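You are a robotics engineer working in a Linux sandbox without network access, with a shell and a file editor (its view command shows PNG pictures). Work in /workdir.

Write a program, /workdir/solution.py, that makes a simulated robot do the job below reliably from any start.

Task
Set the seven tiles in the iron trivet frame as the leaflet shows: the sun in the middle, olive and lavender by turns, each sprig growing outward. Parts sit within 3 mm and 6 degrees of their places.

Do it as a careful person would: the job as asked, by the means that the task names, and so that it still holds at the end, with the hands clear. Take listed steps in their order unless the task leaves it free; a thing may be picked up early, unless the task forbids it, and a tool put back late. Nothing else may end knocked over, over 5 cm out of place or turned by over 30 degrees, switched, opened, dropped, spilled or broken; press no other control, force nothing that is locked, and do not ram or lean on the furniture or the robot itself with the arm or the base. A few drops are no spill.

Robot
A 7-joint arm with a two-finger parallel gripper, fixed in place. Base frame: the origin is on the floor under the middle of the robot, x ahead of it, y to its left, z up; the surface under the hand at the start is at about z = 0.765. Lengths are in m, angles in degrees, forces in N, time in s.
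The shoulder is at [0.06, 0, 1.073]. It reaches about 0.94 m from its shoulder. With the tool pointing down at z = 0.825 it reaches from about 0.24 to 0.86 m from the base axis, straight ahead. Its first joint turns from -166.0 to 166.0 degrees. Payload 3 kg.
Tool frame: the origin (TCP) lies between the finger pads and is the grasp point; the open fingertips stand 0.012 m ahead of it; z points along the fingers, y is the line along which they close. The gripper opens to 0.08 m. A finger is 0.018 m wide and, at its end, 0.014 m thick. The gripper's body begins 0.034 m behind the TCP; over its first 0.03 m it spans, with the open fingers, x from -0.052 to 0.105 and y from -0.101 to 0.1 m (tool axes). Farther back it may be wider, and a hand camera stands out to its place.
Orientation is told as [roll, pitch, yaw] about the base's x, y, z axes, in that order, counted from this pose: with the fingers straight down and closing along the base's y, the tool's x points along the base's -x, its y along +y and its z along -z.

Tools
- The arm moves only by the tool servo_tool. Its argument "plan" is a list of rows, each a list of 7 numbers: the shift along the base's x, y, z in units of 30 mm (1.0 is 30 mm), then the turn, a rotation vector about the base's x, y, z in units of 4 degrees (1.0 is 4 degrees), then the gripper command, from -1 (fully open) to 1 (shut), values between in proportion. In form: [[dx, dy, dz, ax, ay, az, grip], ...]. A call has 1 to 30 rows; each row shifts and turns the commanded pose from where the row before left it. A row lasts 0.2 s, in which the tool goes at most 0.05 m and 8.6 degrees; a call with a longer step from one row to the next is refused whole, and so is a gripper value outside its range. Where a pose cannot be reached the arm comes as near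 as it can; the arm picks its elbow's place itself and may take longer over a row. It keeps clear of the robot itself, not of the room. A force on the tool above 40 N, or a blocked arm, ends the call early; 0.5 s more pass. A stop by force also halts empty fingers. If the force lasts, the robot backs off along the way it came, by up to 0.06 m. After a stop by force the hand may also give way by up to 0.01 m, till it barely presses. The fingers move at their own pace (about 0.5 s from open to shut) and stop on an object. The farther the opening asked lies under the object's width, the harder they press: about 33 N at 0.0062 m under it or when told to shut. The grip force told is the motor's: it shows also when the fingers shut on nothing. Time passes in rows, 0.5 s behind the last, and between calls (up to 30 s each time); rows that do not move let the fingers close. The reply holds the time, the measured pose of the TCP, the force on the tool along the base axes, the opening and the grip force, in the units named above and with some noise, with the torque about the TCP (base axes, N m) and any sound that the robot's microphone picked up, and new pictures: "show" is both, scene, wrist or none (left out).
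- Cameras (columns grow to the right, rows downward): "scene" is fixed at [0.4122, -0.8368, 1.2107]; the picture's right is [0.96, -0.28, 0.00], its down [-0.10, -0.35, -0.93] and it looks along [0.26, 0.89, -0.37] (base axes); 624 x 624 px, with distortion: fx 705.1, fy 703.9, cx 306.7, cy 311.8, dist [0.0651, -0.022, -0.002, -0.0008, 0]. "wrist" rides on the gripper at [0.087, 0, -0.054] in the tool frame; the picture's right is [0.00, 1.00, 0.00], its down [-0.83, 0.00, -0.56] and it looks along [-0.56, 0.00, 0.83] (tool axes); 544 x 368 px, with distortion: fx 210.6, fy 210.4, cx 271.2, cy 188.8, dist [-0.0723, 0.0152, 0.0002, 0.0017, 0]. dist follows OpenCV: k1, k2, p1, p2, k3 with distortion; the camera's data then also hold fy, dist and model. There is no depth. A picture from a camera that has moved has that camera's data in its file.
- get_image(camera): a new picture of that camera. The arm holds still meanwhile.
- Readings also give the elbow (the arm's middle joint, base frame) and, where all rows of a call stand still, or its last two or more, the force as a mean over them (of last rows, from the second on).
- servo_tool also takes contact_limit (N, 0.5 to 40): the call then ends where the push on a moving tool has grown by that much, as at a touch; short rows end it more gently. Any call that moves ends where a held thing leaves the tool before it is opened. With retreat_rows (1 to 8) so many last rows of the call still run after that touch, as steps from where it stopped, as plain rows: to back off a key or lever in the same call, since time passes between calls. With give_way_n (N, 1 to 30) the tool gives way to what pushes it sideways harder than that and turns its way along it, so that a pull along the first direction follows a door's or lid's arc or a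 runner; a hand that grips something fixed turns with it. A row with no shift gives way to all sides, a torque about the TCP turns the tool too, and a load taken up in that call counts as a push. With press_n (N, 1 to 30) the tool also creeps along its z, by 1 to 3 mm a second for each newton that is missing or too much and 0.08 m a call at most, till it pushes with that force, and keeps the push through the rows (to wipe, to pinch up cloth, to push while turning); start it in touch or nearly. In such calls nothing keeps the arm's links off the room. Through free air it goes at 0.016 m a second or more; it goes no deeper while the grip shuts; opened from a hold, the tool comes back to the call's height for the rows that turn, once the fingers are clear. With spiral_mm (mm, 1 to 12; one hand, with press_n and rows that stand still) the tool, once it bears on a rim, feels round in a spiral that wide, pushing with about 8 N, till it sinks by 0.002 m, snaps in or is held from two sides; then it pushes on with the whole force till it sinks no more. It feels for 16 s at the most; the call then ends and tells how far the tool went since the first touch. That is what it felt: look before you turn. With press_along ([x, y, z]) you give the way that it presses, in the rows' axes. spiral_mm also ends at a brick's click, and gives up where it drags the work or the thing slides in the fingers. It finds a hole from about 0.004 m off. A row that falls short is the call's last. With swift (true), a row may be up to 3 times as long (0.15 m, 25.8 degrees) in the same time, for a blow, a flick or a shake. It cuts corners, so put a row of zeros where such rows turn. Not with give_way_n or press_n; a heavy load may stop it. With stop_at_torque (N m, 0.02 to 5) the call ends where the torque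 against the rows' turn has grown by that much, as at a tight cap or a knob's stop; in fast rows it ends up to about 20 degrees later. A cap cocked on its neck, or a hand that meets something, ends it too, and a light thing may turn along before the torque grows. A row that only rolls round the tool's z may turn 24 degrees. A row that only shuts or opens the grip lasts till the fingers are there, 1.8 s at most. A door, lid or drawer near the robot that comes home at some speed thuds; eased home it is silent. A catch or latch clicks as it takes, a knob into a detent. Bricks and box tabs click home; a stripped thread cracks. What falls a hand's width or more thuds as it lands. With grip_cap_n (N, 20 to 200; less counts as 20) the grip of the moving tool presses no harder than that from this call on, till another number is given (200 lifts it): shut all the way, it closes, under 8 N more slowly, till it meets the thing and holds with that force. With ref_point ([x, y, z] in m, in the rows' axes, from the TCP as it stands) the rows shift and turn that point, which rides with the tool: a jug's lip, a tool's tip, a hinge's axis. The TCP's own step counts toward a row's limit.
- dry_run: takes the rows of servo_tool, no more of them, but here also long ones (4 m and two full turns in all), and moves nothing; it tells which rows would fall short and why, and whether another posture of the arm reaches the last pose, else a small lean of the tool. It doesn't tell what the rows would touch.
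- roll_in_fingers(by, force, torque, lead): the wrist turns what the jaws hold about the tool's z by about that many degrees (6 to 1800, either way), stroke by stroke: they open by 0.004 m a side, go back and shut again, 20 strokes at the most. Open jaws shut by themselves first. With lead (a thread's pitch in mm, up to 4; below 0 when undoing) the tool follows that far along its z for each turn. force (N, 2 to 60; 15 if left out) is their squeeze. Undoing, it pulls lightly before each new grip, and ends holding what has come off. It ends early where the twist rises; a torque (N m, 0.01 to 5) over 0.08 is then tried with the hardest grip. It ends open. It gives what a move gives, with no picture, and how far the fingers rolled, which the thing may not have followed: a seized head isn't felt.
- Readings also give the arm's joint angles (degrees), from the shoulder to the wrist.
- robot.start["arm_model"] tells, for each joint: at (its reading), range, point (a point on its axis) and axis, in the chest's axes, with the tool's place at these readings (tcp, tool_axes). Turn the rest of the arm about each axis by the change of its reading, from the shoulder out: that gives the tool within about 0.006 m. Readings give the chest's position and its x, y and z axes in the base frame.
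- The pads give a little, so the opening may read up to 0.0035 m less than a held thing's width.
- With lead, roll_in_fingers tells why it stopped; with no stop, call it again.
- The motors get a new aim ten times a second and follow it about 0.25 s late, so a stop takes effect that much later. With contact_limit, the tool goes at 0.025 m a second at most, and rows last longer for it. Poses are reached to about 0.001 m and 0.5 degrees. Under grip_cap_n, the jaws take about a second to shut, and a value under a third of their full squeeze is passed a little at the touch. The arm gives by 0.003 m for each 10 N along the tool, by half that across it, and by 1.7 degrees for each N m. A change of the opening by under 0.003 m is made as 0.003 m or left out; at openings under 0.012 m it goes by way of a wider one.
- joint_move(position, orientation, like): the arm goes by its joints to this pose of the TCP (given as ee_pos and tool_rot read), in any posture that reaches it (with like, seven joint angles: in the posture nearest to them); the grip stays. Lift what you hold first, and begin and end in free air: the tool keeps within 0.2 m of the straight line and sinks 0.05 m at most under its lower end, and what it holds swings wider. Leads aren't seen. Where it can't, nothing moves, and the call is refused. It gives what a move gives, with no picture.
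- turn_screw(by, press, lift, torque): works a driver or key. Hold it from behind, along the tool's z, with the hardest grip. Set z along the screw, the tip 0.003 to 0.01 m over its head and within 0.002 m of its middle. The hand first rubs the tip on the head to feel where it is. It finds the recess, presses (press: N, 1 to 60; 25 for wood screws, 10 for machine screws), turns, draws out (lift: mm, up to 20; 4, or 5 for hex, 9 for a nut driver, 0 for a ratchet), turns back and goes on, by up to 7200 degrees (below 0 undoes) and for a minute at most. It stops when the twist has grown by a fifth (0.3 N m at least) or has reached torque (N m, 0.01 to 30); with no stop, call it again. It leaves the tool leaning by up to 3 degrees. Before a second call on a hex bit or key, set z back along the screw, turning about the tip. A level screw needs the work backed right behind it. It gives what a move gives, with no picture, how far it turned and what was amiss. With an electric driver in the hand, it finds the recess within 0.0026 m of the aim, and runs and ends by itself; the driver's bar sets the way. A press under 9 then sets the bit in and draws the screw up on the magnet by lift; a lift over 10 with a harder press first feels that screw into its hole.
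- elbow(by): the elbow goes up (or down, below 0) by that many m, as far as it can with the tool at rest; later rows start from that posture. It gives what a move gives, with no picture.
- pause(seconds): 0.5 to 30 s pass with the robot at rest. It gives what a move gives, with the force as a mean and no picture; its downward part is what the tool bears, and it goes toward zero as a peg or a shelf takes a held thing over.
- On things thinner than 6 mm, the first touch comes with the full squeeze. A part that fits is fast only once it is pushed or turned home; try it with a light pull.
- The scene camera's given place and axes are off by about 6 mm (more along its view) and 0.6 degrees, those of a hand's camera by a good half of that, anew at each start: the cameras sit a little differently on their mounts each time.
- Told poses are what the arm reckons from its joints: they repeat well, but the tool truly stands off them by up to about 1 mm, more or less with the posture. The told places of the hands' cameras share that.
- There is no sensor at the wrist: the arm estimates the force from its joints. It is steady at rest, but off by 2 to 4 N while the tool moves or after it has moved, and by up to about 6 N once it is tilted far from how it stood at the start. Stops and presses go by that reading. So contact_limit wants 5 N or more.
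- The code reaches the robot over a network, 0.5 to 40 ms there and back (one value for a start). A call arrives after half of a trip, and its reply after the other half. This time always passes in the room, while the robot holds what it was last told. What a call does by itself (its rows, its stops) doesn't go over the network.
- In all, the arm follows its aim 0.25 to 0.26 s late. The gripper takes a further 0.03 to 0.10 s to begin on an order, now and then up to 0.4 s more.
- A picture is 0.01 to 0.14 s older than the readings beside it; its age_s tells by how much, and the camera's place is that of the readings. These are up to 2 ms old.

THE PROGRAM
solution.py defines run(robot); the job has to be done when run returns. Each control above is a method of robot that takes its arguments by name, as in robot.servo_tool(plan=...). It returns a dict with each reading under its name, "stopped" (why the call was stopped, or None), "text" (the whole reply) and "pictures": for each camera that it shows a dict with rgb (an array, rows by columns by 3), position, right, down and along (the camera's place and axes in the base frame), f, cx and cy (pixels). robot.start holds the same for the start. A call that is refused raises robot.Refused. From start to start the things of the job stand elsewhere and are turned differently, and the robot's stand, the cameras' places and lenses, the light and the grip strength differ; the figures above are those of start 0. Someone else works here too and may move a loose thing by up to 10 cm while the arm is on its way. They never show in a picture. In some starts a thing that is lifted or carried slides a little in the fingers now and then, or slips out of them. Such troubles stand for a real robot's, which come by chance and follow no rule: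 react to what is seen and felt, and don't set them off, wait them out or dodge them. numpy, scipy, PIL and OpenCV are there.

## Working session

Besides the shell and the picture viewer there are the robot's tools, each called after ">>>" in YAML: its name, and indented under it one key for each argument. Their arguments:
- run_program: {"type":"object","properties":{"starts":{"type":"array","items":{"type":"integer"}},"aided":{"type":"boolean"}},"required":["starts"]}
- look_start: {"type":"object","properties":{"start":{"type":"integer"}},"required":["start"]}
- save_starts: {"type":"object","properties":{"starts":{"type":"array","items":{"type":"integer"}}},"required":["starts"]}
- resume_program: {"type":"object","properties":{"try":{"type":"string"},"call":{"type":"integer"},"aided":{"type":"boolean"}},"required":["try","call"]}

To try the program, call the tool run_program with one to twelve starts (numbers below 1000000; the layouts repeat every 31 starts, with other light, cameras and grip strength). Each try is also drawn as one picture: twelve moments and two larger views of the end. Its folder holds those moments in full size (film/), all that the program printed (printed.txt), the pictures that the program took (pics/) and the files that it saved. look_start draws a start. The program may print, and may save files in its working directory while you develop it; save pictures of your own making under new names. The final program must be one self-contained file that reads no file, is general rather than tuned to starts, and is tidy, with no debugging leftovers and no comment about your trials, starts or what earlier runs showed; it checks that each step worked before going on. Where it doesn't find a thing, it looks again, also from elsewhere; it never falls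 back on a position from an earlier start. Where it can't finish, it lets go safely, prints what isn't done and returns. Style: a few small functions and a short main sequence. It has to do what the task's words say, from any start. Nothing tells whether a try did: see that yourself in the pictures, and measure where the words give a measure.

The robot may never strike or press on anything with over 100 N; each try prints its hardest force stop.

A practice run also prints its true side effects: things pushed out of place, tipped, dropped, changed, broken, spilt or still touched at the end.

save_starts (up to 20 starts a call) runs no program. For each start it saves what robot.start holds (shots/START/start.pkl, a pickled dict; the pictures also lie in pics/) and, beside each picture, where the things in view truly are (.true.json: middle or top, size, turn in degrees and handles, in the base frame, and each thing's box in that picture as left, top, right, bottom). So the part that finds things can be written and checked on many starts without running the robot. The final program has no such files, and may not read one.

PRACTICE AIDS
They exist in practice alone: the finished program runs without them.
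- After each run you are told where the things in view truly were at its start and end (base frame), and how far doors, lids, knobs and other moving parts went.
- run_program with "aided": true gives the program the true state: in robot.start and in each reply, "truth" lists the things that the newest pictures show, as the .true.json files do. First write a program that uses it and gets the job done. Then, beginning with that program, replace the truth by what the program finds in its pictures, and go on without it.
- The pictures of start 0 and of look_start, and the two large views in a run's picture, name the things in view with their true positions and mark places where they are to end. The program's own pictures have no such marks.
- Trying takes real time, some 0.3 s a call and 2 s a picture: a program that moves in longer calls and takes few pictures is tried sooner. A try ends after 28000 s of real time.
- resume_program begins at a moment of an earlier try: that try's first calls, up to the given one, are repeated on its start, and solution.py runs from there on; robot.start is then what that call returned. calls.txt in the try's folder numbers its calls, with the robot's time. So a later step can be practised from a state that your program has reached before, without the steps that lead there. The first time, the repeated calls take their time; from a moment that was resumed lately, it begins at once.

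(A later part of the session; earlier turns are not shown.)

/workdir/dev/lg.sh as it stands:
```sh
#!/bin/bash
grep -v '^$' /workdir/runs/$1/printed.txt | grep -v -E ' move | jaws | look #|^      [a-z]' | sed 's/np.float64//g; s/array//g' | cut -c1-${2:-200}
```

```bash
cd /workdir; for s in 3 4 5 6; do echo == $s; dev/lg.sh 012_start$s 130 | grep -E 'FAULT|setback|letting|set tile|SITS . False' | uniq | head -45; done; grep -B6 -A3 'passed its limit' runs/012_start3/printed.txt | sed 's/np.float64//g; s/array//g' | cut -c1-190
```

```text
== 3
set tile 1 of 7 (sun)
set tile 2 of 7 (olive)
set tile 3 of 7 (lavender)
FAULT misplace [-1.4  0.4 10.2 -0.1  0.3 -3.1]
set tile 4 of 7 (olive)
FAULT drop at [  30.5   63.1   48.    -0.2    0.3 -179.8]
setback: injected slip
FAULT drop at [ 39.4 107.6  47.9  21.4  -5.8 168.8]
setback: injected slip
FAULT misplace [-1.6 -1.7 10.4  0.  -0.1 -2.6]
set tile 5 of 7 (lavender)
setback: the tile slipped from the fingers
set tile 6 of 7 (olive)
FAULT drop at [ 63.  -26.7  48.1   0.2  -0.5 -60.4]
setback: injected slip
FAULT misplace [ 0.8 -3.4  9.9  0.  -0.1 -0.5]
SITS 6 False 0.98 [ 0.5 -1.2  3.  -6.7 -1.4 -1.4] truth lav d=[-0.  -0.3 -3.6] dyaw -0.5 tilt 7
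setback: the tile is not down in its cell
SITS 6 False 0.98 [ 0.6 -1.4  2.5 -6.8  0.1 -1.2] truth lav d=[-0.1 -0.6 -4.1] dyaw -0.3 tilt 7
set tile 7 of 7 (lavender)
== 4
FAULT drop at [ 32.3 -52.7  47.8  -0.1   0.1   0.5]
setback: injected slip
FAULT misplace [-0.1 -0.4 10.4  0.1  0.1 -3.2]
set tile 1 of 7 (sun)
FAULT drop at [63.6 62.7 48.7 -0.  -0.1  0.2]
setback: injected slip
FAULT misplace [-3.8  0.8  9.8  0.   0.   2.7]
set tile 2 of 7 (olive)
FAULT drop at [ -8.  -40.   48.    0.   -0.2  59.7]
setback: injected slip
FAULT drop at [26.4 75.2 49.3  0.1  0.5 60.5]
setback: injected slip
setback: the tile does not go into its cell
set tile 3 of 7 (lavender)
set tile 4 of 7 (olive)
FAULT drop at [-34.7  12.6  47.6  -0.2  -0.2 179.9]
setback: injected slip
FAULT drop at [ -28.4   16.9   48.4   -0.1    0.1 -179.5]
setback: injected slip
FAULT misplace [ 3.7  0.3  9.8 -0.1  0.1  3. ]
set tile 5 of 7 (lavender)
FAULT misplace [ 0.5  1.5  9.5  0.5 -0.1 -3. ]
set tile 6 of 7 (olive)
FAULT drop at [ 60.5 -27.6  47.3   0.2   0.5 -59.7]
setback: injected slip
FAULT drop at [ 70.3 -21.5  48.2   0.1  -0.3 -59.2]
setback: injected slip
FAULT misplace [-4.4 -0.6 10.4 -0.5 -0.3  1.2]
SITS 6 False 0.98 [-1.5 -1.1  3.  -3.5  7.2 -0.9] truth lav d=[ 0.4 -0.1 -4.8] dyaw 0.7 tilt 7
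setback: the tile is not down in its cell
SITS 6 False 0.98 [-1.1 -1.1  2.9 -3.3  6.9 -0.9] truth lav d=[ 0.8 -0.3 -4.9] dyaw 0.7 tilt 7
set tile 7 of 7 (lavender)
== 5
setback: the sun tile is not where it was seen
FAULT misplace [ 0.8 -1.7  9.5  0.2  0.1 -1.8]
set tile 1 of 7 (sun)
setback: the tile slipped from the fingers
FAULT drop at [79.7 43.4 48.3 -0.3 -0.1  0.1]
setback: injected slip
set tile 2 of 7 (olive)
FAULT misplace [ 2.1  1.4  9.4 -0.   0.3  2.6]
SITS 2 False 0.97 [ 1.2  0.5  3.   3.8 -5.1  1.7] truth lav d=[-0.1 -0.5 -4.8] dyaw 0.1 tilt 7
setback: the tile is not down in its cell
SITS 2 False 0.97 [ 1.1  0.5  2.7  2.6 -5.9  1.4] truth lav d=[-0.1 -0.6 -5.1] dyaw -0.2 tilt 7
FAULT drop at [27.  69.1 47.9  3.4 -5.7 61.9]
setback: injected slip
FAULT drop at [27.6 56.2 48.4 -0.3  0.1 59.8]
setback: injected slip
SITS 2 False 0.97 [ 2.3  0.6  2.6  3.2 -5.6 -7.1] truth lav d=[-0.5 -0.4 -5.2] dyaw -0.7 tilt 7
setback: the tile slipped from the fingers
set tile 3 of 7 (lavender)
FAULT drop at [  4.4  28.7  47.5  -0.2   0.2 120. ]
setback: injected slip
set tile 4 of 7 (olive)
FAULT drop at [  19.5  115.1   48.4    0.    -0.2 -179.9]
setback: injected slip
FAULT drop at [-52.3  22.8  47.5  -0.1  -0.2 179.7]
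setback: injected slip
setback: the cell is not where it was
set tile 5 of 7 (lavender)
FAULT misplace [-1.   2.7  9.6  0.   0.1  0.5]
set tile 6 of 7 (olive)
FAULT drop at [ 32.4 -43.6  47.5   0.2  -0.1 -60.1]
setback: injected slip
SITS 6 False 0.97 [ 1.2 -1.2  2.6 -2.5 -6.2 -5.8] truth lav d=[-0.2  1.6 -5.2] dyaw 0.5 tilt 7
setback: the tile slipped from the fingers
SITS 6 False 0.98 [ 1.6  5.   7.7 15.8 13.6 -7.3] truth lav d=[ -1.6  -1.9 -13.1] dyaw 4.1 tilt 20
FAULT misplace [ 0.3 -2.5 10.   0.3 -0.4 -1.6]
set tile 7 of 7 (lavender)
== 6
FAULT drop at [37.2 -4.3 47.7  0.2  0.   0.1]
setback: injected slip
FAULT misplace [-0.  -1.9 10.6  0.   0.2 -2.9]
set tile 1 of 7 (sun)
FAULT drop at [52.2 73.9 48.3 -0.2 -0.   0.4]
setback: injected slip
FAULT drop at [94.7 22.1 48.2  0.1  0.2 -0.4]
setback: injected slip
set tile 2 of 7 (olive)
FAULT drop at [27.6 86.3 48.3  0.1  0.6 59.7]
setback: injected slip
set tile 3 of 7 (lavender)
FAULT misplace [ 0.3 -1.5 10.   0.  -0.3 -0.6]
set tile 4 of 7 (olive)
FAULT drop at [-16.1  21.3  47.4  -0.9  -0.5 179.7]
setback: injected slip
FAULT drop at [ -46.6    4.1   48.6    0.1    0.  -179.8]
setback: injected slip
SITS 4 False 0.95 [ 1.   4.   6.9 -0.3 19.3 -4.2] truth lav d=[-2.5 -0.1 -8.9] dyaw -0.7 tilt 20
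set tile 5 of 7 (lavender)
setback: no loose olive tile is to be seen
     4.6 look #1
     6.4 move [642.5 114.8 897. ] wt 0 err [-0.4 -0.  -0.1]  False gap 0.08 [-0.8, -1.2, -0.2]  
     7.2 look #2
     8.9 move [618.8 109.9 809. ] wt -12 err [-0.3 -0.1  0. ]  False gap 0.08 [-0.9, -0.4, -0.8]  
    10.0 jaws 0.0 0.0 32.2
    11.5 move [618.8 109.9 796. ] wt -12 err [-0.5  0.2 -0.4] feel False gap 0.0 [0.6, -1.0, 0.6]  
    13.9 move [618.8 109.9 783. ] wt -12 err [0.  0.  6.4] feel True gap 0.0 [-0.6, 1.0, -0.5] stopped in row 10: the force on the tool passed its limit at 40 N (the readings are from after 
    15.0 move [618.8 109.9 827.4] wt -12 err [0. 0. 0.]  False gap 0.0 [-0.2, 0.2, -2.2]  
    16.1 jaws 0.08 0.0796 0.1
    18.3 move [649.   75.2 837.4] wt -56 err [0.1 0.2 0.1]  False gap 0.0796 [-1.3, -0.1, -0.4]  
```

View /workdir/runs/012_start6/film.png

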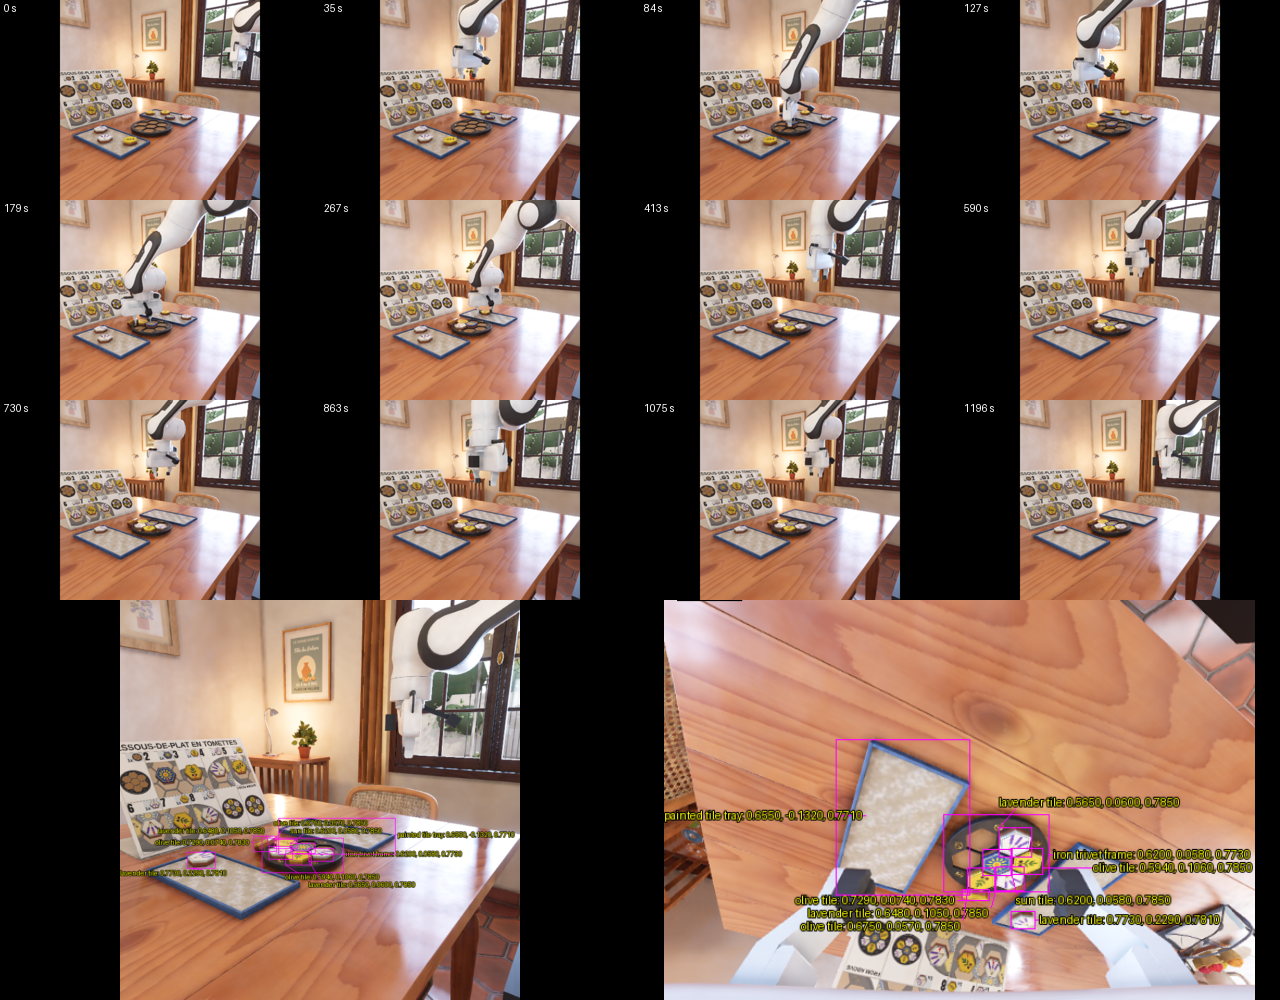

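```bash
cd /workdir/dev && cat p1_vision.py
```

```text
"""Set the seven tiles in the trivet frame, in the leaflet's order.

Poses are 4x4 matrices in the base frame (m, degrees), all with z up:
  hand:  origin at the TCP, x away from the camera, jaws closing along y;
  tile:  origin in the middle of its face, x the way its sprig grows;
  frame: origin on the floor of the middle cell, x toward the first olive.
"""
from collections import Counter, namedtuple
from functools import lru_cache
from itertools import islice

import cv2
import numpy as np
from numpy.linalg import inv, norm
from scipy.ndimage import gaussian_filter1d
from scipy.optimize import least_squares
from scipy.spatial.transform import Rotation

TABLE_Z = 0.765
TILE_HALF, TILE_THICK = 0.025, 0.016
FRAME_RADIUS, FLOOR_HEIGHT, WALL_HEIGHT = 0.096, 0.012, 0.0045
CELL_PITCH, CELL_HALF = 0.0545, 0.02575
LEAFLET = ["sun"] + ["olive", "lavender"] * 3  # the middle, then anticlockwise from the far cell

SHOULDER = np.array([0.06, 0.0, 1.073])
TIP, FINGER_HALF, FINGER_THICK = 0.012, 0.009, 0.014
WIDE, AJAR, EASED = 0.08, 0.064, 0.056  # jaw openings: to look, to go round a tile, to let go
DEEP, SHALLOW = 0.008, 0.003  # how far the fingertips reach below a tile's face
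CARRY = 0.032
WORK_AREA = (-0.32, 0.25), (-0.42, 0.42)  # about the frame; farther back stands the leaflet
VIEWPOINTS = [(0.05, 0, 0), (0.08, 0.15, 0), (0.08, -0.15, 0), (-0.12, 0, 0), (0, 0.15, 70), (0, -0.15, 70),
              (0, -0.15, 170), (0, 0.15, -70), (-0.15, 0.15, 40), (-0.15, -0.15, 40)]  # x, y, turn of the hand

Tile = namedtuple("Tile", "kind pose match", defaults=[1.0])


# ---------------------------------------------------------------- geometry

def pose(x=0.0, y=0.0, z=0.0, yaw=0.0, pitch=0.0, roll=0.0):
    out = np.eye(4)
    out[:3, :3] = Rotation.from_euler("xyz", [roll, pitch, yaw], degrees=True).as_matrix()
    out[:3, 3] = x, y, z
    return out


def nudge(six):
    """The pose of a shift and a rotation vector (radians)."""
    out = pose(*six[:3])
    out[:3, :3] = Rotation.from_rotvec(six[3:]).as_matrix()
    return out


def apply(p, points):
    return np.asarray(points) @ p[:3, :3].T + p[:3, 3]


def yaw_of(p):
    return np.degrees(np.arctan2(p[1, 0], p[0, 0]))


def tilt_of(p):
    return np.degrees(np.arccos(min(p[2, 2], 1.0)))


def wrap(angle, period=360.0):
    return (angle + period / 2) % period - period / 2


def facing(hexagon, yaw):
    """Of a hexagon's six like poses, the one nearest to this yaw."""
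    return hexagon @ pose(yaw=60 * round(wrap(yaw - yaw_of(hexagon)) / 60))


def apart(a, b):
    """Level distance between two poses."""
    return norm(a[:2, 3] - b[:2, 3])


def fan(angles):
    """Level unit vectors."""
    a = np.radians(angles)
    return np.stack([np.cos(a), np.sin(a), 0 * a], -1)


def grid(xs, ys):
    x, y = np.meshgrid(xs, ys)
    return np.stack([x, y, 0 * x], -1)


FLATS = fan(np.arange(0, 360, 60))
CORNERS = fan(np.arange(30, 360, 60)) * TILE_HALF / np.cos(np.pi / 6)
CELLS = [pose()] + [pose(yaw=60 * k) @ pose(CELL_PITCH) for k in range(6)]
FACE_STEP = 0.0005
FACE = grid(*[np.arange(-60, 61) * FACE_STEP] * 2)


def hex_radius(points):
    return (points @ FLATS.T).max(-1)


def seat_of(frame, cell):
    """The pose of a tile that sits in this cell."""
    return frame @ CELLS[cell] @ pose(z=TILE_THICK)


def among(tile, tiles, within):
    return any(t.kind == tile.kind and norm(t.pose[:3, 3] - tile.pose[:3, 3]) < within for t in tiles)


def hidden(eye, points, solid, normals, offsets):
    """Which points lie, seen from eye, behind the convex solid (normals . x <= offsets)."""
    start = apply(inv(solid), eye) @ normals.T - offsets
    rate = apply(inv(solid), points) @ normals.T - offsets - start
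    t = -start / np.where(abs(rate) < 1e-12, 1e-12, rate)
    return np.where(rate < 0, t, 0).max(-1) < np.where(rate >= 0, t, 1).min(-1).clip(max=1)


# ------------------------------------------------------------------ vision

class View:
    """One picture, with the camera's pose and what the hand hides of it."""

    def __init__(self, reading, camera, mount=np.eye(4)):
        shot = reading["pictures"][camera]
        self.rgb = shot["rgb"].astype(np.float32)
        self.focal = np.array([shot["f"], shot.get("fy", shot["f"])])
        self.centre = np.array([shot["cx"], shot["cy"]])
        self.dist = shot.get("dist", np.zeros(5))
        self.told = pose(*shot["position"])
        self.told[:3, :3] = np.column_stack([shot["right"], shot["down"], shot["along"]])
        self.camera = self.told @ mount
        self.hand, self.gap = hand_pose(reading), reading["finger_gap"]

    @property
    def eye(self):
        return self.camera[:3, 3]

    def project(self, points):
        q = apply(inv(self.camera), points)
        x, y = np.moveaxis(q[..., :2] / np.maximum(q[..., 2:], 0.3 * norm(q, axis=-1)[..., None]), -1, 0)
        k1, k2, p1, p2, k3 = self.dist
        r = x * x + y * y
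        bulge = 1 + r * (k1 + r * (k2 + r * k3))
        u = x * bulge + 2 * p1 * x * y + p2 * (r + 2 * x * x)
        v = y * bulge + 2 * p2 * x * y + p1 * (r + 2 * y * y)
        return (np.stack([u, v], -1) * self.focal + self.centre).astype(np.float32)

    def sample(self, points):
        """The colours at a two-dimensional array of points."""
        return cv2.remap(self.rgb, self.project(points), None, cv2.INTER_CUBIC, borderValue=(128, 128, 128))

    def sees(self, points, tiles=()):
        """Which points are in the picture, and behind neither the hand nor these tiles."""
        pixels = self.project(points)
        seen = ((pixels > 3) & (pixels < np.array(self.rgb.shape[1::-1]) - 4)).all(-1)
        box = np.vstack([np.eye(3), -np.eye(3)])
        solids = [(self.hand @ pose(z=0.08), box, [0.028, 0.1, 0.048] * 2)]
        for side in (-1, 1):
            finger = self.hand @ pose(0, side * (self.gap / 2 + 0.011), 0.012)
            solids.append((finger, box, [0.012, 0.011, 0.026] * 2))
        prism = np.vstack([FLATS, box[[2, 5]]])
        solids += [(t.pose, prism, [TILE_HALF + 0.0015] * 6 + [0.001, TILE_THICK]) for t in tiles]
        for solid in solids:
            seen &= ~hidden(self.eye, points, *solid)
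        return seen

    def pixel_size(self, point):
        return norm(point - self.eye) / self.focal[0]


def hand_pose(reading):
    return pose(*reading["ee_pos"], *reading["tool_rot"][::-1])


def leaf(foot, tip, width, power=1.0):
    """Outline of a leaf, petal or (power 0.5) oval; power 0 gives a bar."""
    foot, tip = np.array(foot, float), np.array(tip, float)
    t = np.cos(np.linspace(0, np.pi, 25))[:, None]
    spine = (foot + tip + t * (tip - foot)) / 2
    side = (1 - t * t) ** power * (tip - foot)[::-1] * [1, -1] / norm(tip - foot) * width / 2
    return np.vstack([spine + side, (spine - side)[::-1]])


def motif(kind):
    """How red a tile's glaze is, and the shapes (mm) painted on it with their own redness."""
    def border(shade, glaze, width):
        hexagon = CORNERS[:, :2] / TILE_HALF
        return [(shade, hexagon * (22.3 + width / 2)), (glaze, hexagon * (22.3 - width / 2))]

    if kind == "sun":
        glaze, petals = 55, fan(np.arange(0, 360, 30))[:, :2]
        shapes = border(250, glaze, 1.2) + [(250, leaf((-7.5, 0), (7.5, 0), 15, 0.5))]
        shapes += [(250, leaf(8.2 * d, 19.4 * d, 4.2)) for d in petals]
    elif kind == "olive":
        glaze = 240
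        shapes = border(65, glaze, 0.85) + [(65, leaf((7, 0), (20.1, 0), 4.5))]
        for s in (-1, 1):
            shapes += [(65, leaf((2, 0), (12.9, 7.5 * s), 4.6)), (65, leaf((-5.6, 0), (2.8, 10 * s), 4.6)),
                       (50, leaf((-16.3, 5.2 * s), (-8.8, 5.2 * s), 6.2, 0.5))]
        shapes += [(95, leaf((-18.7, 0), (8, 0), 1.1, 0))]
    else:
        glaze, root = 245, np.array([-18.6, 0])
        shapes = border(65, glaze, 0.85)
        for d in fan(np.array([-24, 0, 24]))[:, :2]:
            shapes += [(95, leaf(root, root + 20 * d, 0.9, 0)), (110, leaf(root + 18.6 * d, root + 38.3 * d, 5.0, 0.12))]
        shapes += [(225, leaf((-12.8, -2.9), (-12.8, 2.9), 1.9, 0))]
    return glaze, shapes


@lru_cache(maxsize=None)
def face_picture(kind, blur_mm):
    """A tile's face in red light, drawn at the points of FACE."""
    glaze, shapes = motif(kind)
    canvas = np.full((1201, 1201), glaze, np.uint8)
    for shade, outline in shapes:
        cv2.fillPoly(canvas, [np.int32(np.round(outline * 20 + 600))], shade)
    return cv2.GaussianBlur(np.float32(cv2.blur(canvas, (9, 9))[::10, ::10]), None, blur_mm / 0.5)


def smooth(image, mask, blur_mm):
    """Blur an image of a face, using only the pixels in the mask."""
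    total, weight = (cv2.GaussianBlur(np.float32(layer), None, blur_mm / 0.5) for layer in (image * mask, mask))
    return total / (weight + 1e-6)


def detail(image, mask, blur_mm):
    """The image less its local mean: that takes out shadow and sheen."""
    return smooth(image, mask, blur_mm) - smooth(image, mask, 3 + 2 * blur_mm)


def contrast(details, mask, blur_mm):
    return np.sqrt(smooth(details ** 2, mask, 3 + blur_mm) + 0.01 * np.mean(details[mask] ** 2) + 1e-6)


def fit_tile(view, tile):
    """Slide, turn and tilt the drawn face onto the picture. None if it does not match."""
    at = tile.pose
    pixel = view.pixel_size(at[:3, 3])
    drawn = face_picture(tile.kind, round(max(0.2, 750 * pixel), 1))
    dy, dx = np.gradient(drawn, FACE_STEP)
    face = hex_radius(FACE) < TILE_HALF - max(0.002, 1.5 * pixel)
    for blur in [2.5] * 3 + [1.5] * 2 + [0.8] * 2 + [0.3] * 3 * int(pixel < 0.001):
        points = apply(at, FACE)
        mask = face & view.sees(points)
        if mask.sum() < 0.6 * face.sum() or tilt_of(at) > 55:
            return None
        model, seen = detail(drawn, mask, blur), detail(view.sample(points)[..., 0], mask, blur)
        seen = (seen * contrast(model, mask, blur) / contrast(seen, mask, blur))[mask]  # evens out glare
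        ray = FACE - apply(inv(at), view.eye)
        slope = np.stack([dx, dy, -(dx * ray[..., 0] + dy * ray[..., 1]) / ray[..., 2]], -1)
        motions = np.concatenate([slope, np.cross(FACE, slope)], -1)
        free = [0, 1, 5] if blur > 2 else list(range(6))
        layers = [drawn, cv2.Laplacian(drawn, -1)] + [-motions[..., k] for k in free]
        terms = np.column_stack([detail(layer, mask, blur)[mask] for layer in layers])
        gain, _, *step = solution = np.linalg.lstsq(terms, seen, rcond=None)[0]
        if not gain > 0.1:
            return None
        at = at @ nudge(np.eye(6)[:, free] @ step / max(gain, 0.7))
    match = np.corrcoef(terms[:, :2] @ solution[:2], seen)[0, 1]
    return Tile(tile.kind, at, match) if match > 0.8 else None


def best_match(image, template, mask, turns, floor):
    """Per pixel, the best normalised correlation with the turned template, and that turn."""
    weight = np.float32(mask / mask.sum())
    variance = cv2.filter2D(image ** 2, -1, weight) - cv2.filter2D(image, -1, weight) ** 2
    middle = (len(mask) - 1) / 2
    scores = []
    for turn in turns:
        spin = cv2.getRotationMatrix2D((middle, middle), -turn, 1)
        turned = cv2.warpAffine(template, spin, mask.shape, borderMode=cv2.BORDER_REPLICATE)
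        scores.append(cv2.filter2D(image, -1, (turned - turned[mask].mean()) * weight) / turned[mask].std())
    return np.max(scores, 0) / np.sqrt(np.maximum(variance, 0) + floor ** 2), turns[np.argmax(scores, 0)]


def find_tiles(view, centre, xs, ys):
    """All tiles that lie, face up, in a rectangle given in the axes of the pose centre."""
    area = grid(np.arange(*xs, 3 * FACE_STEP), np.arange(*ys, 3 * FACE_STEP))
    image = cv2.GaussianBlur(view.sample(apply(centre, area))[..., 0], None, 0.7)
    disc = norm(FACE[::3, ::3], axis=-1) < 0.022
    guesses, tiles = [], []
    for kind in dict.fromkeys(LEAFLET):
        turns = np.arange(0, 30 if kind == "sun" else 360, 10)
        score, turn = best_match(image, face_picture(kind, 1.6)[::3, ::3], disc, turns, 5)
        peaks = np.argwhere((score > 0.55) & (score == cv2.dilate(score, np.ones((15, 15)))))
        guesses += [Tile(kind, centre @ pose(*area[i, j], turn[i, j]), score[i, j]) for i, j in peaks]
    unclaimed = (g for g in sorted(guesses, key=lambda g: -g.match) if all(apart(g.pose, t.pose) > 0.03 for t in tiles))
    for guess in islice(unclaimed, 24):
        extras = (0, 30) if guess.kind == "sun" else (0,)  # twelve petals: only the border tells the flats
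        fits = [fit_tile(view, Tile(guess.kind, guess.pose @ pose(yaw=extra))) for extra in extras]
        tiles += sorted(filter(None, fits), key=lambda t: t.match)[-1:]
    return [t for t in tiles if tilt_of(t.pose) < 50 and abs(t.pose[2, 3] - centre[2, 3]) < 0.035]


def find_again(view, tile):
    """Fit a tile that lies within a few millimetres and degrees of where it is thought to be, else None."""
    fit = fit_tile(view, tile)
    for seen in [fit] if fit else find_tiles(view, tile.pose, (-0.04, 0.04), (-0.04, 0.04)):
        at = facing(seen.pose, yaw_of(tile.pose)) if tile.kind == "sun" else seen.pose
        if among(seen, [tile], 0.02) and abs(wrap(yaw_of(at) - yaw_of(tile.pose))) < 15:
            return Tile(tile.kind, at, seen.match)
    return None


def spot_frame(view, centre, reach):
    """The frame, roughly, by its dark plate; it is sought within reach of the pose centre."""
    step = 0.002
    span = np.arange(-reach - 0.11, reach + 0.11, step)
    area, patch = grid(span, span), grid(*[np.arange(-54, 55) * step] * 2)
    red = view.sample(apply(centre @ pose(z=WALL_HEIGHT), area))[..., 0]
    cells = np.min([hex_radius(patch - c[:3, 3]) for c in CELLS], 0) < CELL_HALF
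    radius = norm(patch, axis=-1)
    image, plate = (cv2.GaussianBlur(np.float32(p), None, 1.0) for p in (red, cells | (radius > FRAME_RADIUS)))
    score, turn = best_match(image.clip(0, 170), plate, (radius > 0.04) & (radius < 0.108), np.arange(-30, 30, 3), 10)
    score[norm(area, axis=-1) > reach] = 0
    best = np.unravel_index(score.argmax(), score.shape)
    return centre @ pose(*area[best], turn[best]) if score[best] > 0.5 else None


def cork_edges(view, frame, cells, tiles, reach):
    """Where the cork should end in these cells (points, normals), and the rays on which it does."""
    along = np.cross([0, 0, 1], FLATS)
    outline = (CELL_HALF * FLATS[:, None] + along[:, None] * np.linspace(-0.01, 0.01, 5)[:, None]).reshape(-1, 3)
    points = np.vstack([outline + CELLS[c][:3, 3] for c in cells])
    normals = np.tile(FLATS.repeat(5, 0), (len(cells), 1))
    points[:, 2] = WALL_HEIGHT * (((points - apply(inv(frame), view.eye)) * normals).sum(1) < 0)
    keep = view.sees(apply(frame, points), tiles) & view.sees(apply(frame, points - 0.002 * normals), tiles)
    points, normals = points[keep], normals[keep]
    if not keep.any():
        return points, normals, points
    offsets = np.arange(-reach, reach, 0.0001)
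    lines = points[:, None] + normals[:, None] * offsets[:, None]
    aside = np.cross([0, 0, 1], normals)[:, None]
    brown = sum(view.sample(apply(frame, lines + s * aside)) @ [1, 0, -0.7] for s in np.linspace(-0.002, 0.002, 5))
    steepest = gaussian_filter1d(brown, 3, axis=1, order=1, mode="nearest").argmin(1)
    return points, normals, apply(inv(view.camera) @ frame, lines[np.arange(len(lines)), steepest])


def edge_errors(camera, frame, points, normals, rays):
    """How far each found edge lies outside its line, as an angle at the camera."""
    seen_from = inv(frame) @ camera
    eye, rays = seen_from[:3, 3], rays @ seen_from[:3, :3].T
    hits = eye + rays * (points[:, 2:] - eye[2]) / rays[:, 2:]
    return ((hits - points) * normals).sum(1) / norm(points - eye, axis=1)


def fit_frame(views, frame, cells, tiles=(), calibrate=False):
    """Fit the frame (and the camera's mount) to the edges of empty cells. None if they do not fit."""
    grain = 0.0015
    scale = np.array([0.01, 0.01, 5.0] + [0.003] * 3 + [0.006] * 3)[:9 if calibrate else 3]
    told = [v.camera for v in views]

    def unpack(x):
        x = x * scale
        return frame @ pose(x[0], x[1], 0, x[2]), nudge(x[3:]) if calibrate else np.eye(4)

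    def errors(x):
        at, mount = unpack(x)
        return np.concatenate([edge_errors(c @ mount, at, *e) / grain for c, e in zip(told, edges)] + [x])

    x = np.zeros(len(scale))
    for reach in (0.008, 0.004, 0.002, 0.002):
        at, mount = unpack(x)
        for view, camera in zip(views, told):
            view.camera = camera @ mount
        edges = [cork_edges(view, at, cells, tiles, reach) for view in views]
        if min(len(e[0]) for e in edges) < 14:
            return None
        x = least_squares(errors, x, loss="cauchy", f_scale=reach / 0.0015).x
    at, mount = unpack(x)
    share = min(np.mean(abs(edge_errors(c @ mount, at, *e)) < 3 * grain) for c, e in zip(told, edges))
    return (at, mount) if share > 0.7 else None
```

```bash
cd /workdir/dev && cat p2_job.py
```

```text
# ------------------------------------------------------------------ motion

class Retry(Exception):
    """A step did not work; the job goes on from a fresh look."""


def raised(p, height):
    return pose(z=height) @ p


def bearing(p):
    return np.degrees(np.arctan2(p[1, 3] - SHOULDER[1], p[0, 3] - SHOULDER[0]))


def wrist_turn(hand):
    """The hand's yaw against the arm, unwrapped about the middle of the last joint's range."""
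    return wrap(yaw_of(hand) - bearing(hand) - 45) + 45


def stretch(hand):
    """The distance from shoulder to wrist, as a share of what the arm can span."""
    x, y, z = apply(inv(hand), SHOULDER)
    return np.hypot(np.hypot(x, y) - 0.088, z - 0.207) / 0.719


def in_reach(hand):
    return stretch(hand) < 0.99 and -112 < wrist_turn(hand) < 198


def drawn_in(hand):
    """This pose, moved toward the robot as far as it takes to reach it easily."""
    for _ in range(60):
        if stretch(hand) < 0.98:
            break
        hand = pose(*-0.005 * fan(bearing(hand))) @ hand
    return hand


class Arm:
    def __init__(self, robot):
        self.robot, self.reading = robot, robot.start
        self.aim = self.pose
        self.grip = -1.0
        self.hold = None  # the held tile, in the hand's axes
        self.mount = np.eye(4)

    @property
    def pose(self):
        return hand_pose(self.reading)

    def rows_to(self, goal, step):
        turn = wrist_turn(goal) - wrist_turn(self.aim) + wrap(bearing(goal) - bearing(self.aim))
        lean = Rotation.from_matrix((pose(yaw=-turn) @ goal @ inv(self.aim))[:3, :3]).as_rotvec(degrees=True)
        shift = goal[:3, 3] - self.aim[:3, 3]
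        count = int(max(norm(shift) / step, (abs(turn) + norm(lean)) / 7)) + 1
        share = np.linspace(0, 1, count + 1)[:, None]
        path = Rotation.from_euler("z", share * turn, degrees=True) * Rotation.from_rotvec(share * lean, degrees=True)
        turns = (path[1:] * path[:-1].inv()).as_rotvec(degrees=True)
        return [[*map(float, shift / count / 0.03), *map(float, t / 4), self.grip] for t in turns]

    def move(self, goal, step=0.03, feel=False):
        """Go straight to the goal. With feel, a touch ends the move; tells whether one did."""
        rows = self.rows_to(goal, step) + [[0.0] * 6 + [self.grip]]
        for first in range(0, len(rows), 30):
            self.reading = self.robot.servo_tool(plan=rows[first:first + 30], **({"contact_limit": 7} if feel else {}))
            if self.reading["stopped"]:
                break
        stopped, miss = self.reading["stopped"], inv(goal) @ self.pose
        if stopped or norm(miss[:3, 3]) > 0.005:
            self.aim = self.pose
        else:  # joint friction leaves a small error, which the next move makes up for
            self.aim = goal @ nudge(0.6 * np.r_[miss[:3, 3], Rotation.from_matrix(miss[:3, :3]).as_rotvec()])
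        if self.hold and not self.holds():
            self.hold = None
            raise Retry("the tile slipped from the fingers")
        if not (feel and stopped) and norm(miss[:3, 3]) > 0.005:
            raise Retry(f"the hand did not arrive ({stopped})")
        return bool(stopped)

    def settle(self, goal, within=0.0003):
        for _ in range(6):
            self.move(goal, 0.004)
            if apart(self.pose, goal) < within and abs(self.pose[2, 3] - goal[2, 3]) < 0.0005:
                break

    def jaws(self, opening):
        grip = 1 - 2 * opening / WIDE
        if grip != self.grip:
            self.grip = grip
            self.reading = self.robot.servo_tool(plan=[[0.0] * 6 + [grip]])

    def holds(self):
        return abs(self.reading["finger_gap"] - 2 * TILE_HALF) < 0.004

    def look(self):
        self.reading = self.robot.servo_tool(plan=[[0.0] * 6 + [self.grip]], show="wrist")
        return View(self.reading, "wrist", self.mount)

    def look_at(self, spot, height, turn=0.0):
        """Look steeply down on a spot, with the TCP this high above it."""
        hand = pose(*spot[:3, 3], bearing(spot) + turn) @ pose(0.067 - 0.35 * height, 0, height)
        self.move(drawn_in(hand))
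        return self.look()

    def held(self):
        return Tile(self.hold.kind, self.pose @ self.hold.pose)

    def hand_for(self, tile_pose):
        return tile_pose @ inv(self.hold.pose)

    def check_hold(self):
        """Measure how the tile sits in the fingers, unless glare hides it; gives the picture."""
        view = self.look()
        seen = find_again(view, self.held())
        if seen:
            self.hold = Tile(seen.kind, inv(self.pose) @ seen.pose)
        return view


# ------------------------------------------------------------ choosing grips

def grip_on_tile(side, lean, depth):
    """The hand, in a tile's axes, with its pads on two opposite flats."""
    drop = depth - FINGER_HALF * abs(np.sin(np.radians(lean)))
    return pose(z=-drop, yaw=30 + 60 * side, pitch=lean) @ pose(z=TIP)


def fingertips(hand, opening):
    ys = opening / 2 + np.array([0, FINGER_THICK / 2, FINGER_THICK])
    return apply(hand @ pose(z=-TIP), grid([-FINGER_HALF, 0, FINGER_HALF], np.r_[-ys, ys]).reshape(-1, 3))


def hand_body(hand):
    corners = [[x, y, 0.034] for x in (-0.032, 0.032) for y in (-0.1, 0.1)]
    return apply(hand, corners + [[0.052, 0, 0.034], [-0.105, -0.02, 0.04], [-0.105, 0.02, 0.04]])


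def finger_room(hand, opening, tiles, frame):
    """How far the fingertips keep off the table, the frame and these tiles."""
    tips = fingertips(hand, opening)
    x, y, z = apply(inv(frame), tips).T
    gaps = [z + FLOOR_HEIGHT, np.maximum(np.hypot(x, y) - FRAME_RADIUS, z - WALL_HEIGHT)]
    for local in (apply(inv(t.pose), tips) for t in tiles):
        gaps.append(np.maximum(hex_radius(local) - TILE_HALF, local[:, 2]))
    return np.min(gaps)


# --------------------------------------------------------------------- job

class Job:
    def __init__(self, robot):
        self.arm = Arm(robot)
        self.frame = self.bench = None  # the frame now, and as it first stood
        self.done = set()
        self.loose = []
        self.tried = []  # hand poses already used for the present cell
        self.let_go_at = None

    def seated(self):
        return [Tile(LEAFLET[c], seat_of(self.frame, c)) for c in self.done]

    def empty_cells(self):
        return [c for c in range(len(CELLS)) if c not in self.done]

    def close_in(self, frame):
        """Come down over a frame that was spotted from afar, and fit it. None if it is not there."""
        for height in (0.24, 0.12):
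            view = self.arm.look_at(frame, height)
            frame = spot_frame(view, frame, 0.15)
            if frame is None:
                return None
        return self.calibrate([view], frame)

    def calibrate(self, views, frame):
        """Fit the camera's mount together with the empty frame; gives the frame, or None."""
        fit = fit_frame(views, frame, self.empty_cells(), calibrate=True)
        if fit:
            self.arm.mount = self.arm.mount @ fit[1]
        return fit and fit[0]

    def search_frame(self):
        """Look for the empty frame from here, then ahead and to both sides."""
        for way in (None, 0, 45, -45):
            if way is not None:
                self.arm.move(pose(SHOULDER[0], yaw=way) @ pose(0.45, 0, 1.07))
            first = spot_frame(self.arm.look(), pose(0.45, 0, TABLE_Z + FLOOR_HEIGHT), 0.75)
            frame = self.close_in(first) if first is not None and stretch(raised(first, 0.05)) < 1 else None
            if frame is not None:
                frame = facing(frame, bearing(first))
                self.bench = pose(*first[:3, 3], yaw_of(frame)) if self.bench is None else self.bench
                return frame
        raise Retry("the frame is not to be seen")

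    def prepare(self):
        """Find the frame, feel how high its floor is, and calibrate the camera on it."""
        arm = self.arm
        frame = self.search_frame()
        arm.move(raised(frame, TIP + 0.02))
        arm.jaws(0.0)
        arm.move(raised(frame, TIP + 0.007), 0.004, feel=True)
        touched = arm.move(raised(frame, TIP - 0.006), 0.001, feel=True)
        frame[2, 3] = self.bench[2, 3] = arm.pose[2, 3] - TIP
        arm.move(raised(frame, 0.05))
        arm.jaws(WIDE)
        views = [arm.look_at(frame, *place) for place in ((0.06, -60), (0.12, 0), (0.06, 50), (0.08, 120))]
        fitted = self.calibrate(views, frame) if touched else None
        if fitted is None or apart(fitted, frame) > 0.009:
            raise Retry("the frame did not stay in its place")
        self.frame = fitted

    def follow_frame(self, view):
        """Look closer if the frame seems to have been moved. Tells whether it has been seen."""
        def moved():
            return frame is not None and max(apart(frame @ cell, self.frame @ cell) for cell in CELLS) > 0.005

        frame = spot_frame(view, self.frame, 0.15)
        if moved():
            frame = spot_frame(self.arm.look_at(frame, 0.14), frame, 0.15)
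        if moved():
            self.frame = frame
        return frame is not None

    def survey(self, kind):
        """Look from one viewpoint after another until the frame and a loose tile of this kind are seen."""
        places = [(self.bench @ pose(x, y), 0.24, turn) for x, y, turn in VIEWPOINTS]
        if self.let_go_at is not None:
            places[:0] = [(self.let_go_at, 0.18, turn) for turn in (0, 90, 170, -80)]
        tiles, frame_seen = [], False
        for place in places:
            view = self.arm.look_at(*place)
            frame_seen |= self.follow_frame(view)
            found = find_tiles(view, raised(self.bench, TILE_THICK - 0.002), *WORK_AREA)
            tiles += [t for t in found if not among(t, tiles, 0.025)]
            self.loose = [t for t in tiles if not among(t, self.seated(), 0.014)]
            if frame_seen and any(t.kind == kind for t in self.loose):
                return
        raise Retry(f"no loose {kind} tile is to be seen" if frame_seen else "the frame is not to be seen")

    def awkward(self, hand):
        """What a hand pose costs; 100 or more if it will not do."""
        body = apply(inv(self.bench), hand_body(hand))
        fails = not in_reach(hand) or body[:, 2].min() < TILE_THICK + 0.002
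        near_leaflet = max(0.0, (body[:, 0] - body[:, 2] / 2).max() - 0.22)
        return 100 * fails + 60 * near_leaflet + 30 * max(0.0, stretch(hand) - 0.96) + abs(wrist_turn(hand) - 20) / 200

    def can_seat(self, hand):
        return tilt_of(hand) < 13 and self.awkward(hand) < 100

    def drop_height(self, hand):
        """How far above its seat the tile is when a finger comes down on a neighbour; 0 if none does."""
        boxed_in = finger_room(hand, EASED, self.seated(), self.frame) < 0.002
        return boxed_in * max(0.0, seat_of(self.frame, 0)[2, 3] - fingertips(hand, EASED)[:, 2].min())

    def grip_cost(self, tile, side, lean, depth, cell):
        grip = grip_on_tile(side, lean, depth)
        start, end = tile.pose @ grip, seat_of(self.frame, cell) @ grip
        others = [t for t in self.loose if not among(t, [tile], 0.001)] + self.seated()
        tight = np.clip(0.004 - finger_room(start, AJAR, others, self.frame), 0, 0.02)
        again = sum(apart(h, start) < 0.02 and abs(wrap(yaw_of(h) - yaw_of(start))) < 25 for h in self.tried)
        taking = self.awkward(start) + abs(lean) / 10 + 10 * (depth == SHALLOW) + 3000 * tight + 3 * again
        seating = self.awkward(end) + 500 * self.drop_height(end) if self.can_seat(end) else 9
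        on_frame = apart(tile.pose, self.frame) < FRAME_RADIUS + TILE_HALF
        strayed = self.let_go_at is not None and apart(tile.pose, self.let_go_at) < 0.08
        return taking + seating - 60 * on_frame - 15 * strayed

    def choose_grip(self, cell):
        """The best loose tile for this cell and the grip on it; one that was dropped or laid down goes first."""
        tiles = [t for t in self.loose if t.kind == LEAFLET[cell]]
        if LEAFLET[cell] == "sun":
            tiles = [Tile(t.kind, facing(t.pose, yaw_of(self.frame))) for t in tiles]
        styles = [(lean, DEEP) for lean in (0, 6, -6, 12, -12, 18, -18, 24, -24, 30, -30, 36, -36)]
        styles += [(lean, SHALLOW) for lean in (0, 6, -6)]
        options = [(t, side, *style) for t in tiles for side in range(6) for style in styles]
        tile, *style = min(options, key=lambda option: self.grip_cost(*option, cell))
        grip = grip_on_tile(*style)
        if self.awkward(tile.pose @ grip) >= 100:
            raise Retry(f"the {tile.kind} tile is out of reach")
        return tile, grip

    def measure(self, tile):
        """A loose tile's pose from close by."""
        seen = find_again(self.arm.look(), tile)
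        if not seen or among(seen, self.seated(), 0.008):
            raise Retry(f"the {tile.kind} tile is not where it was seen")
        return Tile(seen.kind, pose(*seen.pose[:3, 3], yaw_of(seen.pose))) if tilt_of(seen.pose) < 3 else seen

    def pick(self, cell):
        """Take a tile for this cell by two flats and lift it."""
        arm = self.arm
        tile, grip = self.choose_grip(cell)
        self.tried.append(tile.pose @ grip)
        self.let_go_at = None
        arm.move(raised(tile.pose @ grip, 0.055))
        tile = self.measure(tile)
        arm.jaws(AJAR)
        arm.move(raised(tile.pose @ grip, 0.02))
        if arm.move(tile.pose @ grip, 0.004, feel=True):
            raise Retry("a finger touched something beside the tile")
        tile = self.measure(tile)
        arm.settle(tile.pose @ grip, 0.001)
        arm.jaws(0.0)
        if not arm.holds():
            raise Retry("the jaws did not close on two flats")
        arm.hold = Tile(tile.kind, inv(grip))
        self.lift()

    def lift(self):
        """Raise the held tile until it clears the seated ones."""
        rise = seat_of(self.frame, 0)[2, 3] + CARRY - self.arm.held().pose[2, 3]
        self.arm.move(raised(self.arm.pose, max(rise, 0.012)), 0.012)

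    def seating_pose(self, cell):
        hand = self.arm.hand_for(seat_of(self.frame, cell))
        if not self.can_seat(hand):
            raise Retry("the tile needs another grip")
        return hand

    def aim_at(self, cell):
        """Hold the tile just past its cell, and measure both in one picture."""
        hand = self.seating_pose(cell)
        self.arm.move(drawn_in(pose(*0.05 * fan(yaw_of(hand))) @ raised(hand, CARRY)))
        view = self.arm.check_hold()
        in_the_way = self.seated() + [self.arm.held()]
        fit = fit_frame([view], self.frame, self.empty_cells(), in_the_way)
        fit = fit and fit_frame([view], fit[0], [cell], in_the_way)
        if not fit:
            raise Retry("the cell is not where it was")
        self.frame = fit[0]

    def over_cell(self, hand):
        """The hand raised until the tile is just above the walls and the fingers above its neighbours."""
        return raised(hand, max(WALL_HEIGHT + 0.002, self.drop_height(hand) + 0.0015))

    def insert(self, cell):
        """Lower the tile to the floor of its cell and let go, or let go over it where a finger has no room."""
        arm = self.arm
        for _ in range(3):
            self.aim_at(cell)
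            hand = self.seating_pose(cell)
            arm.move(raised(hand, CARRY))
            if not arm.move(self.over_cell(hand), 0.004, feel=True):
                arm.check_hold()
                hand = self.seating_pose(cell)
                arm.settle(self.over_cell(hand))
                if self.drop_height(hand) > WALL_HEIGHT - 0.001:
                    return self.release()
                arm.move(raised(hand, -0.003), 0.001, feel=True)
                if arm.pose[2, 3] - hand[2, 3] < self.drop_height(hand) + 0.0015:
                    return self.release()
            self.lift()
        raise Retry("the tile does not go into its cell")

    def release(self):
        arm = self.arm
        self.let_go_at, arm.hold = arm.held().pose, None
        arm.jaws(EASED)
        arm.move(raised(arm.pose, 0.045), 0.012)
        arm.jaws(WIDE)

    def put_down(self):
        """Lay the held tile on the free table before the frame, to be taken anew."""
        def room(spot):
            return min([0.1, apart(spot, self.frame) - 0.06] + [apart(spot, t.pose) for t in self.loose])

        arm = self.arm
        self.lift()
        arm.check_hold()
        spot = max((self.bench @ pose(-0.2, y, TILE_THICK - FLOOR_HEIGHT) for y in (0, 0.1, -0.1)), key=room)
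        hand = arm.hand_for(pose(*spot[:3, 3], yaw_of(arm.held().pose) + bearing(spot) - bearing(arm.pose)))
        arm.move(raised(hand, CARRY + FLOOR_HEIGHT))
        if not arm.move(raised(hand, 0.005), 0.004, feel=True):
            arm.move(raised(hand, -0.004), 0.001, feel=True)
        self.release()

    def let_go(self):
        """End with open, empty fingers above the things."""
        arm = self.arm
        if arm.hold:
            self.put_down()
        if arm.reading["finger_gap"] > 0.01:
            arm.jaws(np.clip(arm.reading["finger_gap"] + 0.004, EASED, WIDE))
        else:
            self.let_go_at = pose(*arm.pose[:2, 3], TABLE_Z + 0.024)
        arm.move(raised(arm.pose, max(0.0, TABLE_Z + 0.09 - arm.pose[2, 3])), 0.012)
        arm.jaws(WIDE)

    def recover(self):
        for _ in range(3):
            try:
                return self.let_go()
            except (Retry, self.arm.robot.Refused) as why:
                print("while letting go:", why)

    def sits_right(self, view, cell):
        """Whether the right tile lies on this cell's floor, the right way round; None if it is not made out."""
        seat = seat_of(self.frame, cell)
        tile = find_again(view, Tile(LEAFLET[cell], seat))
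        if not tile:
            return None
        return bool(apply(inv(seat) @ tile.pose, CORNERS)[:, 2].max() < 0.0025 and apart(seat, tile.pose) < 0.008)

    def inspect(self, cell):
        for turn in (wrist_turn(self.arm.pose), 0, 90, 170):
            verdict = self.sits_right(self.arm.look_at(seat_of(self.frame, cell), 0.05, turn), cell)
            if verdict is not None:
                return verdict
        return False

    def set_tile(self, cell):
        self.survey(LEAFLET[cell])
        fell_in = among(Tile(LEAFLET[cell], seat_of(self.frame, cell)), self.loose, 0.012) and self.inspect(cell)
        if not fell_in:
            self.pick(cell)
            self.insert(cell)
            if not self.inspect(cell):
                raise Retry("the tile is not down in its cell")
        self.done.add(cell)
        self.tried, self.let_go_at = [], None
        print(f"set tile {cell + 1} of 7 ({LEAFLET[cell]})")

    def check_all(self):
        """Look the whole trivet over; a cell that is not right counts as empty again."""
        self.follow_frame(self.arm.look_at(self.frame, 0.2))
        view = self.arm.look_at(self.frame, 0.07)
        self.done = {c for c in sorted(self.done) if self.sits_right(view, c) or self.inspect(c)}
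        if self.empty_cells():
            raise Retry("not every tile sits right")


def run(robot):
    job, setbacks = Job(robot), Counter()
    while setbacks[len(job.done)] < 10:
        try:
            if job.frame is None:
                job.prepare()
            while job.empty_cells():
                job.set_tile(job.empty_cells()[0])
            job.check_all()
            job.arm.move(drawn_in(raised(job.arm.pose, 0.1)))
            print("all seven tiles are set")
            return
        except (Retry, robot.Refused) as why:
            print("setback:", why)
            setbacks[len(job.done)] += 1
            job.recover()
    print("not done:", ", ".join(f"tile {c + 1} ({LEAFLET[c]})" for c in job.empty_cells()) or "the last check")
```

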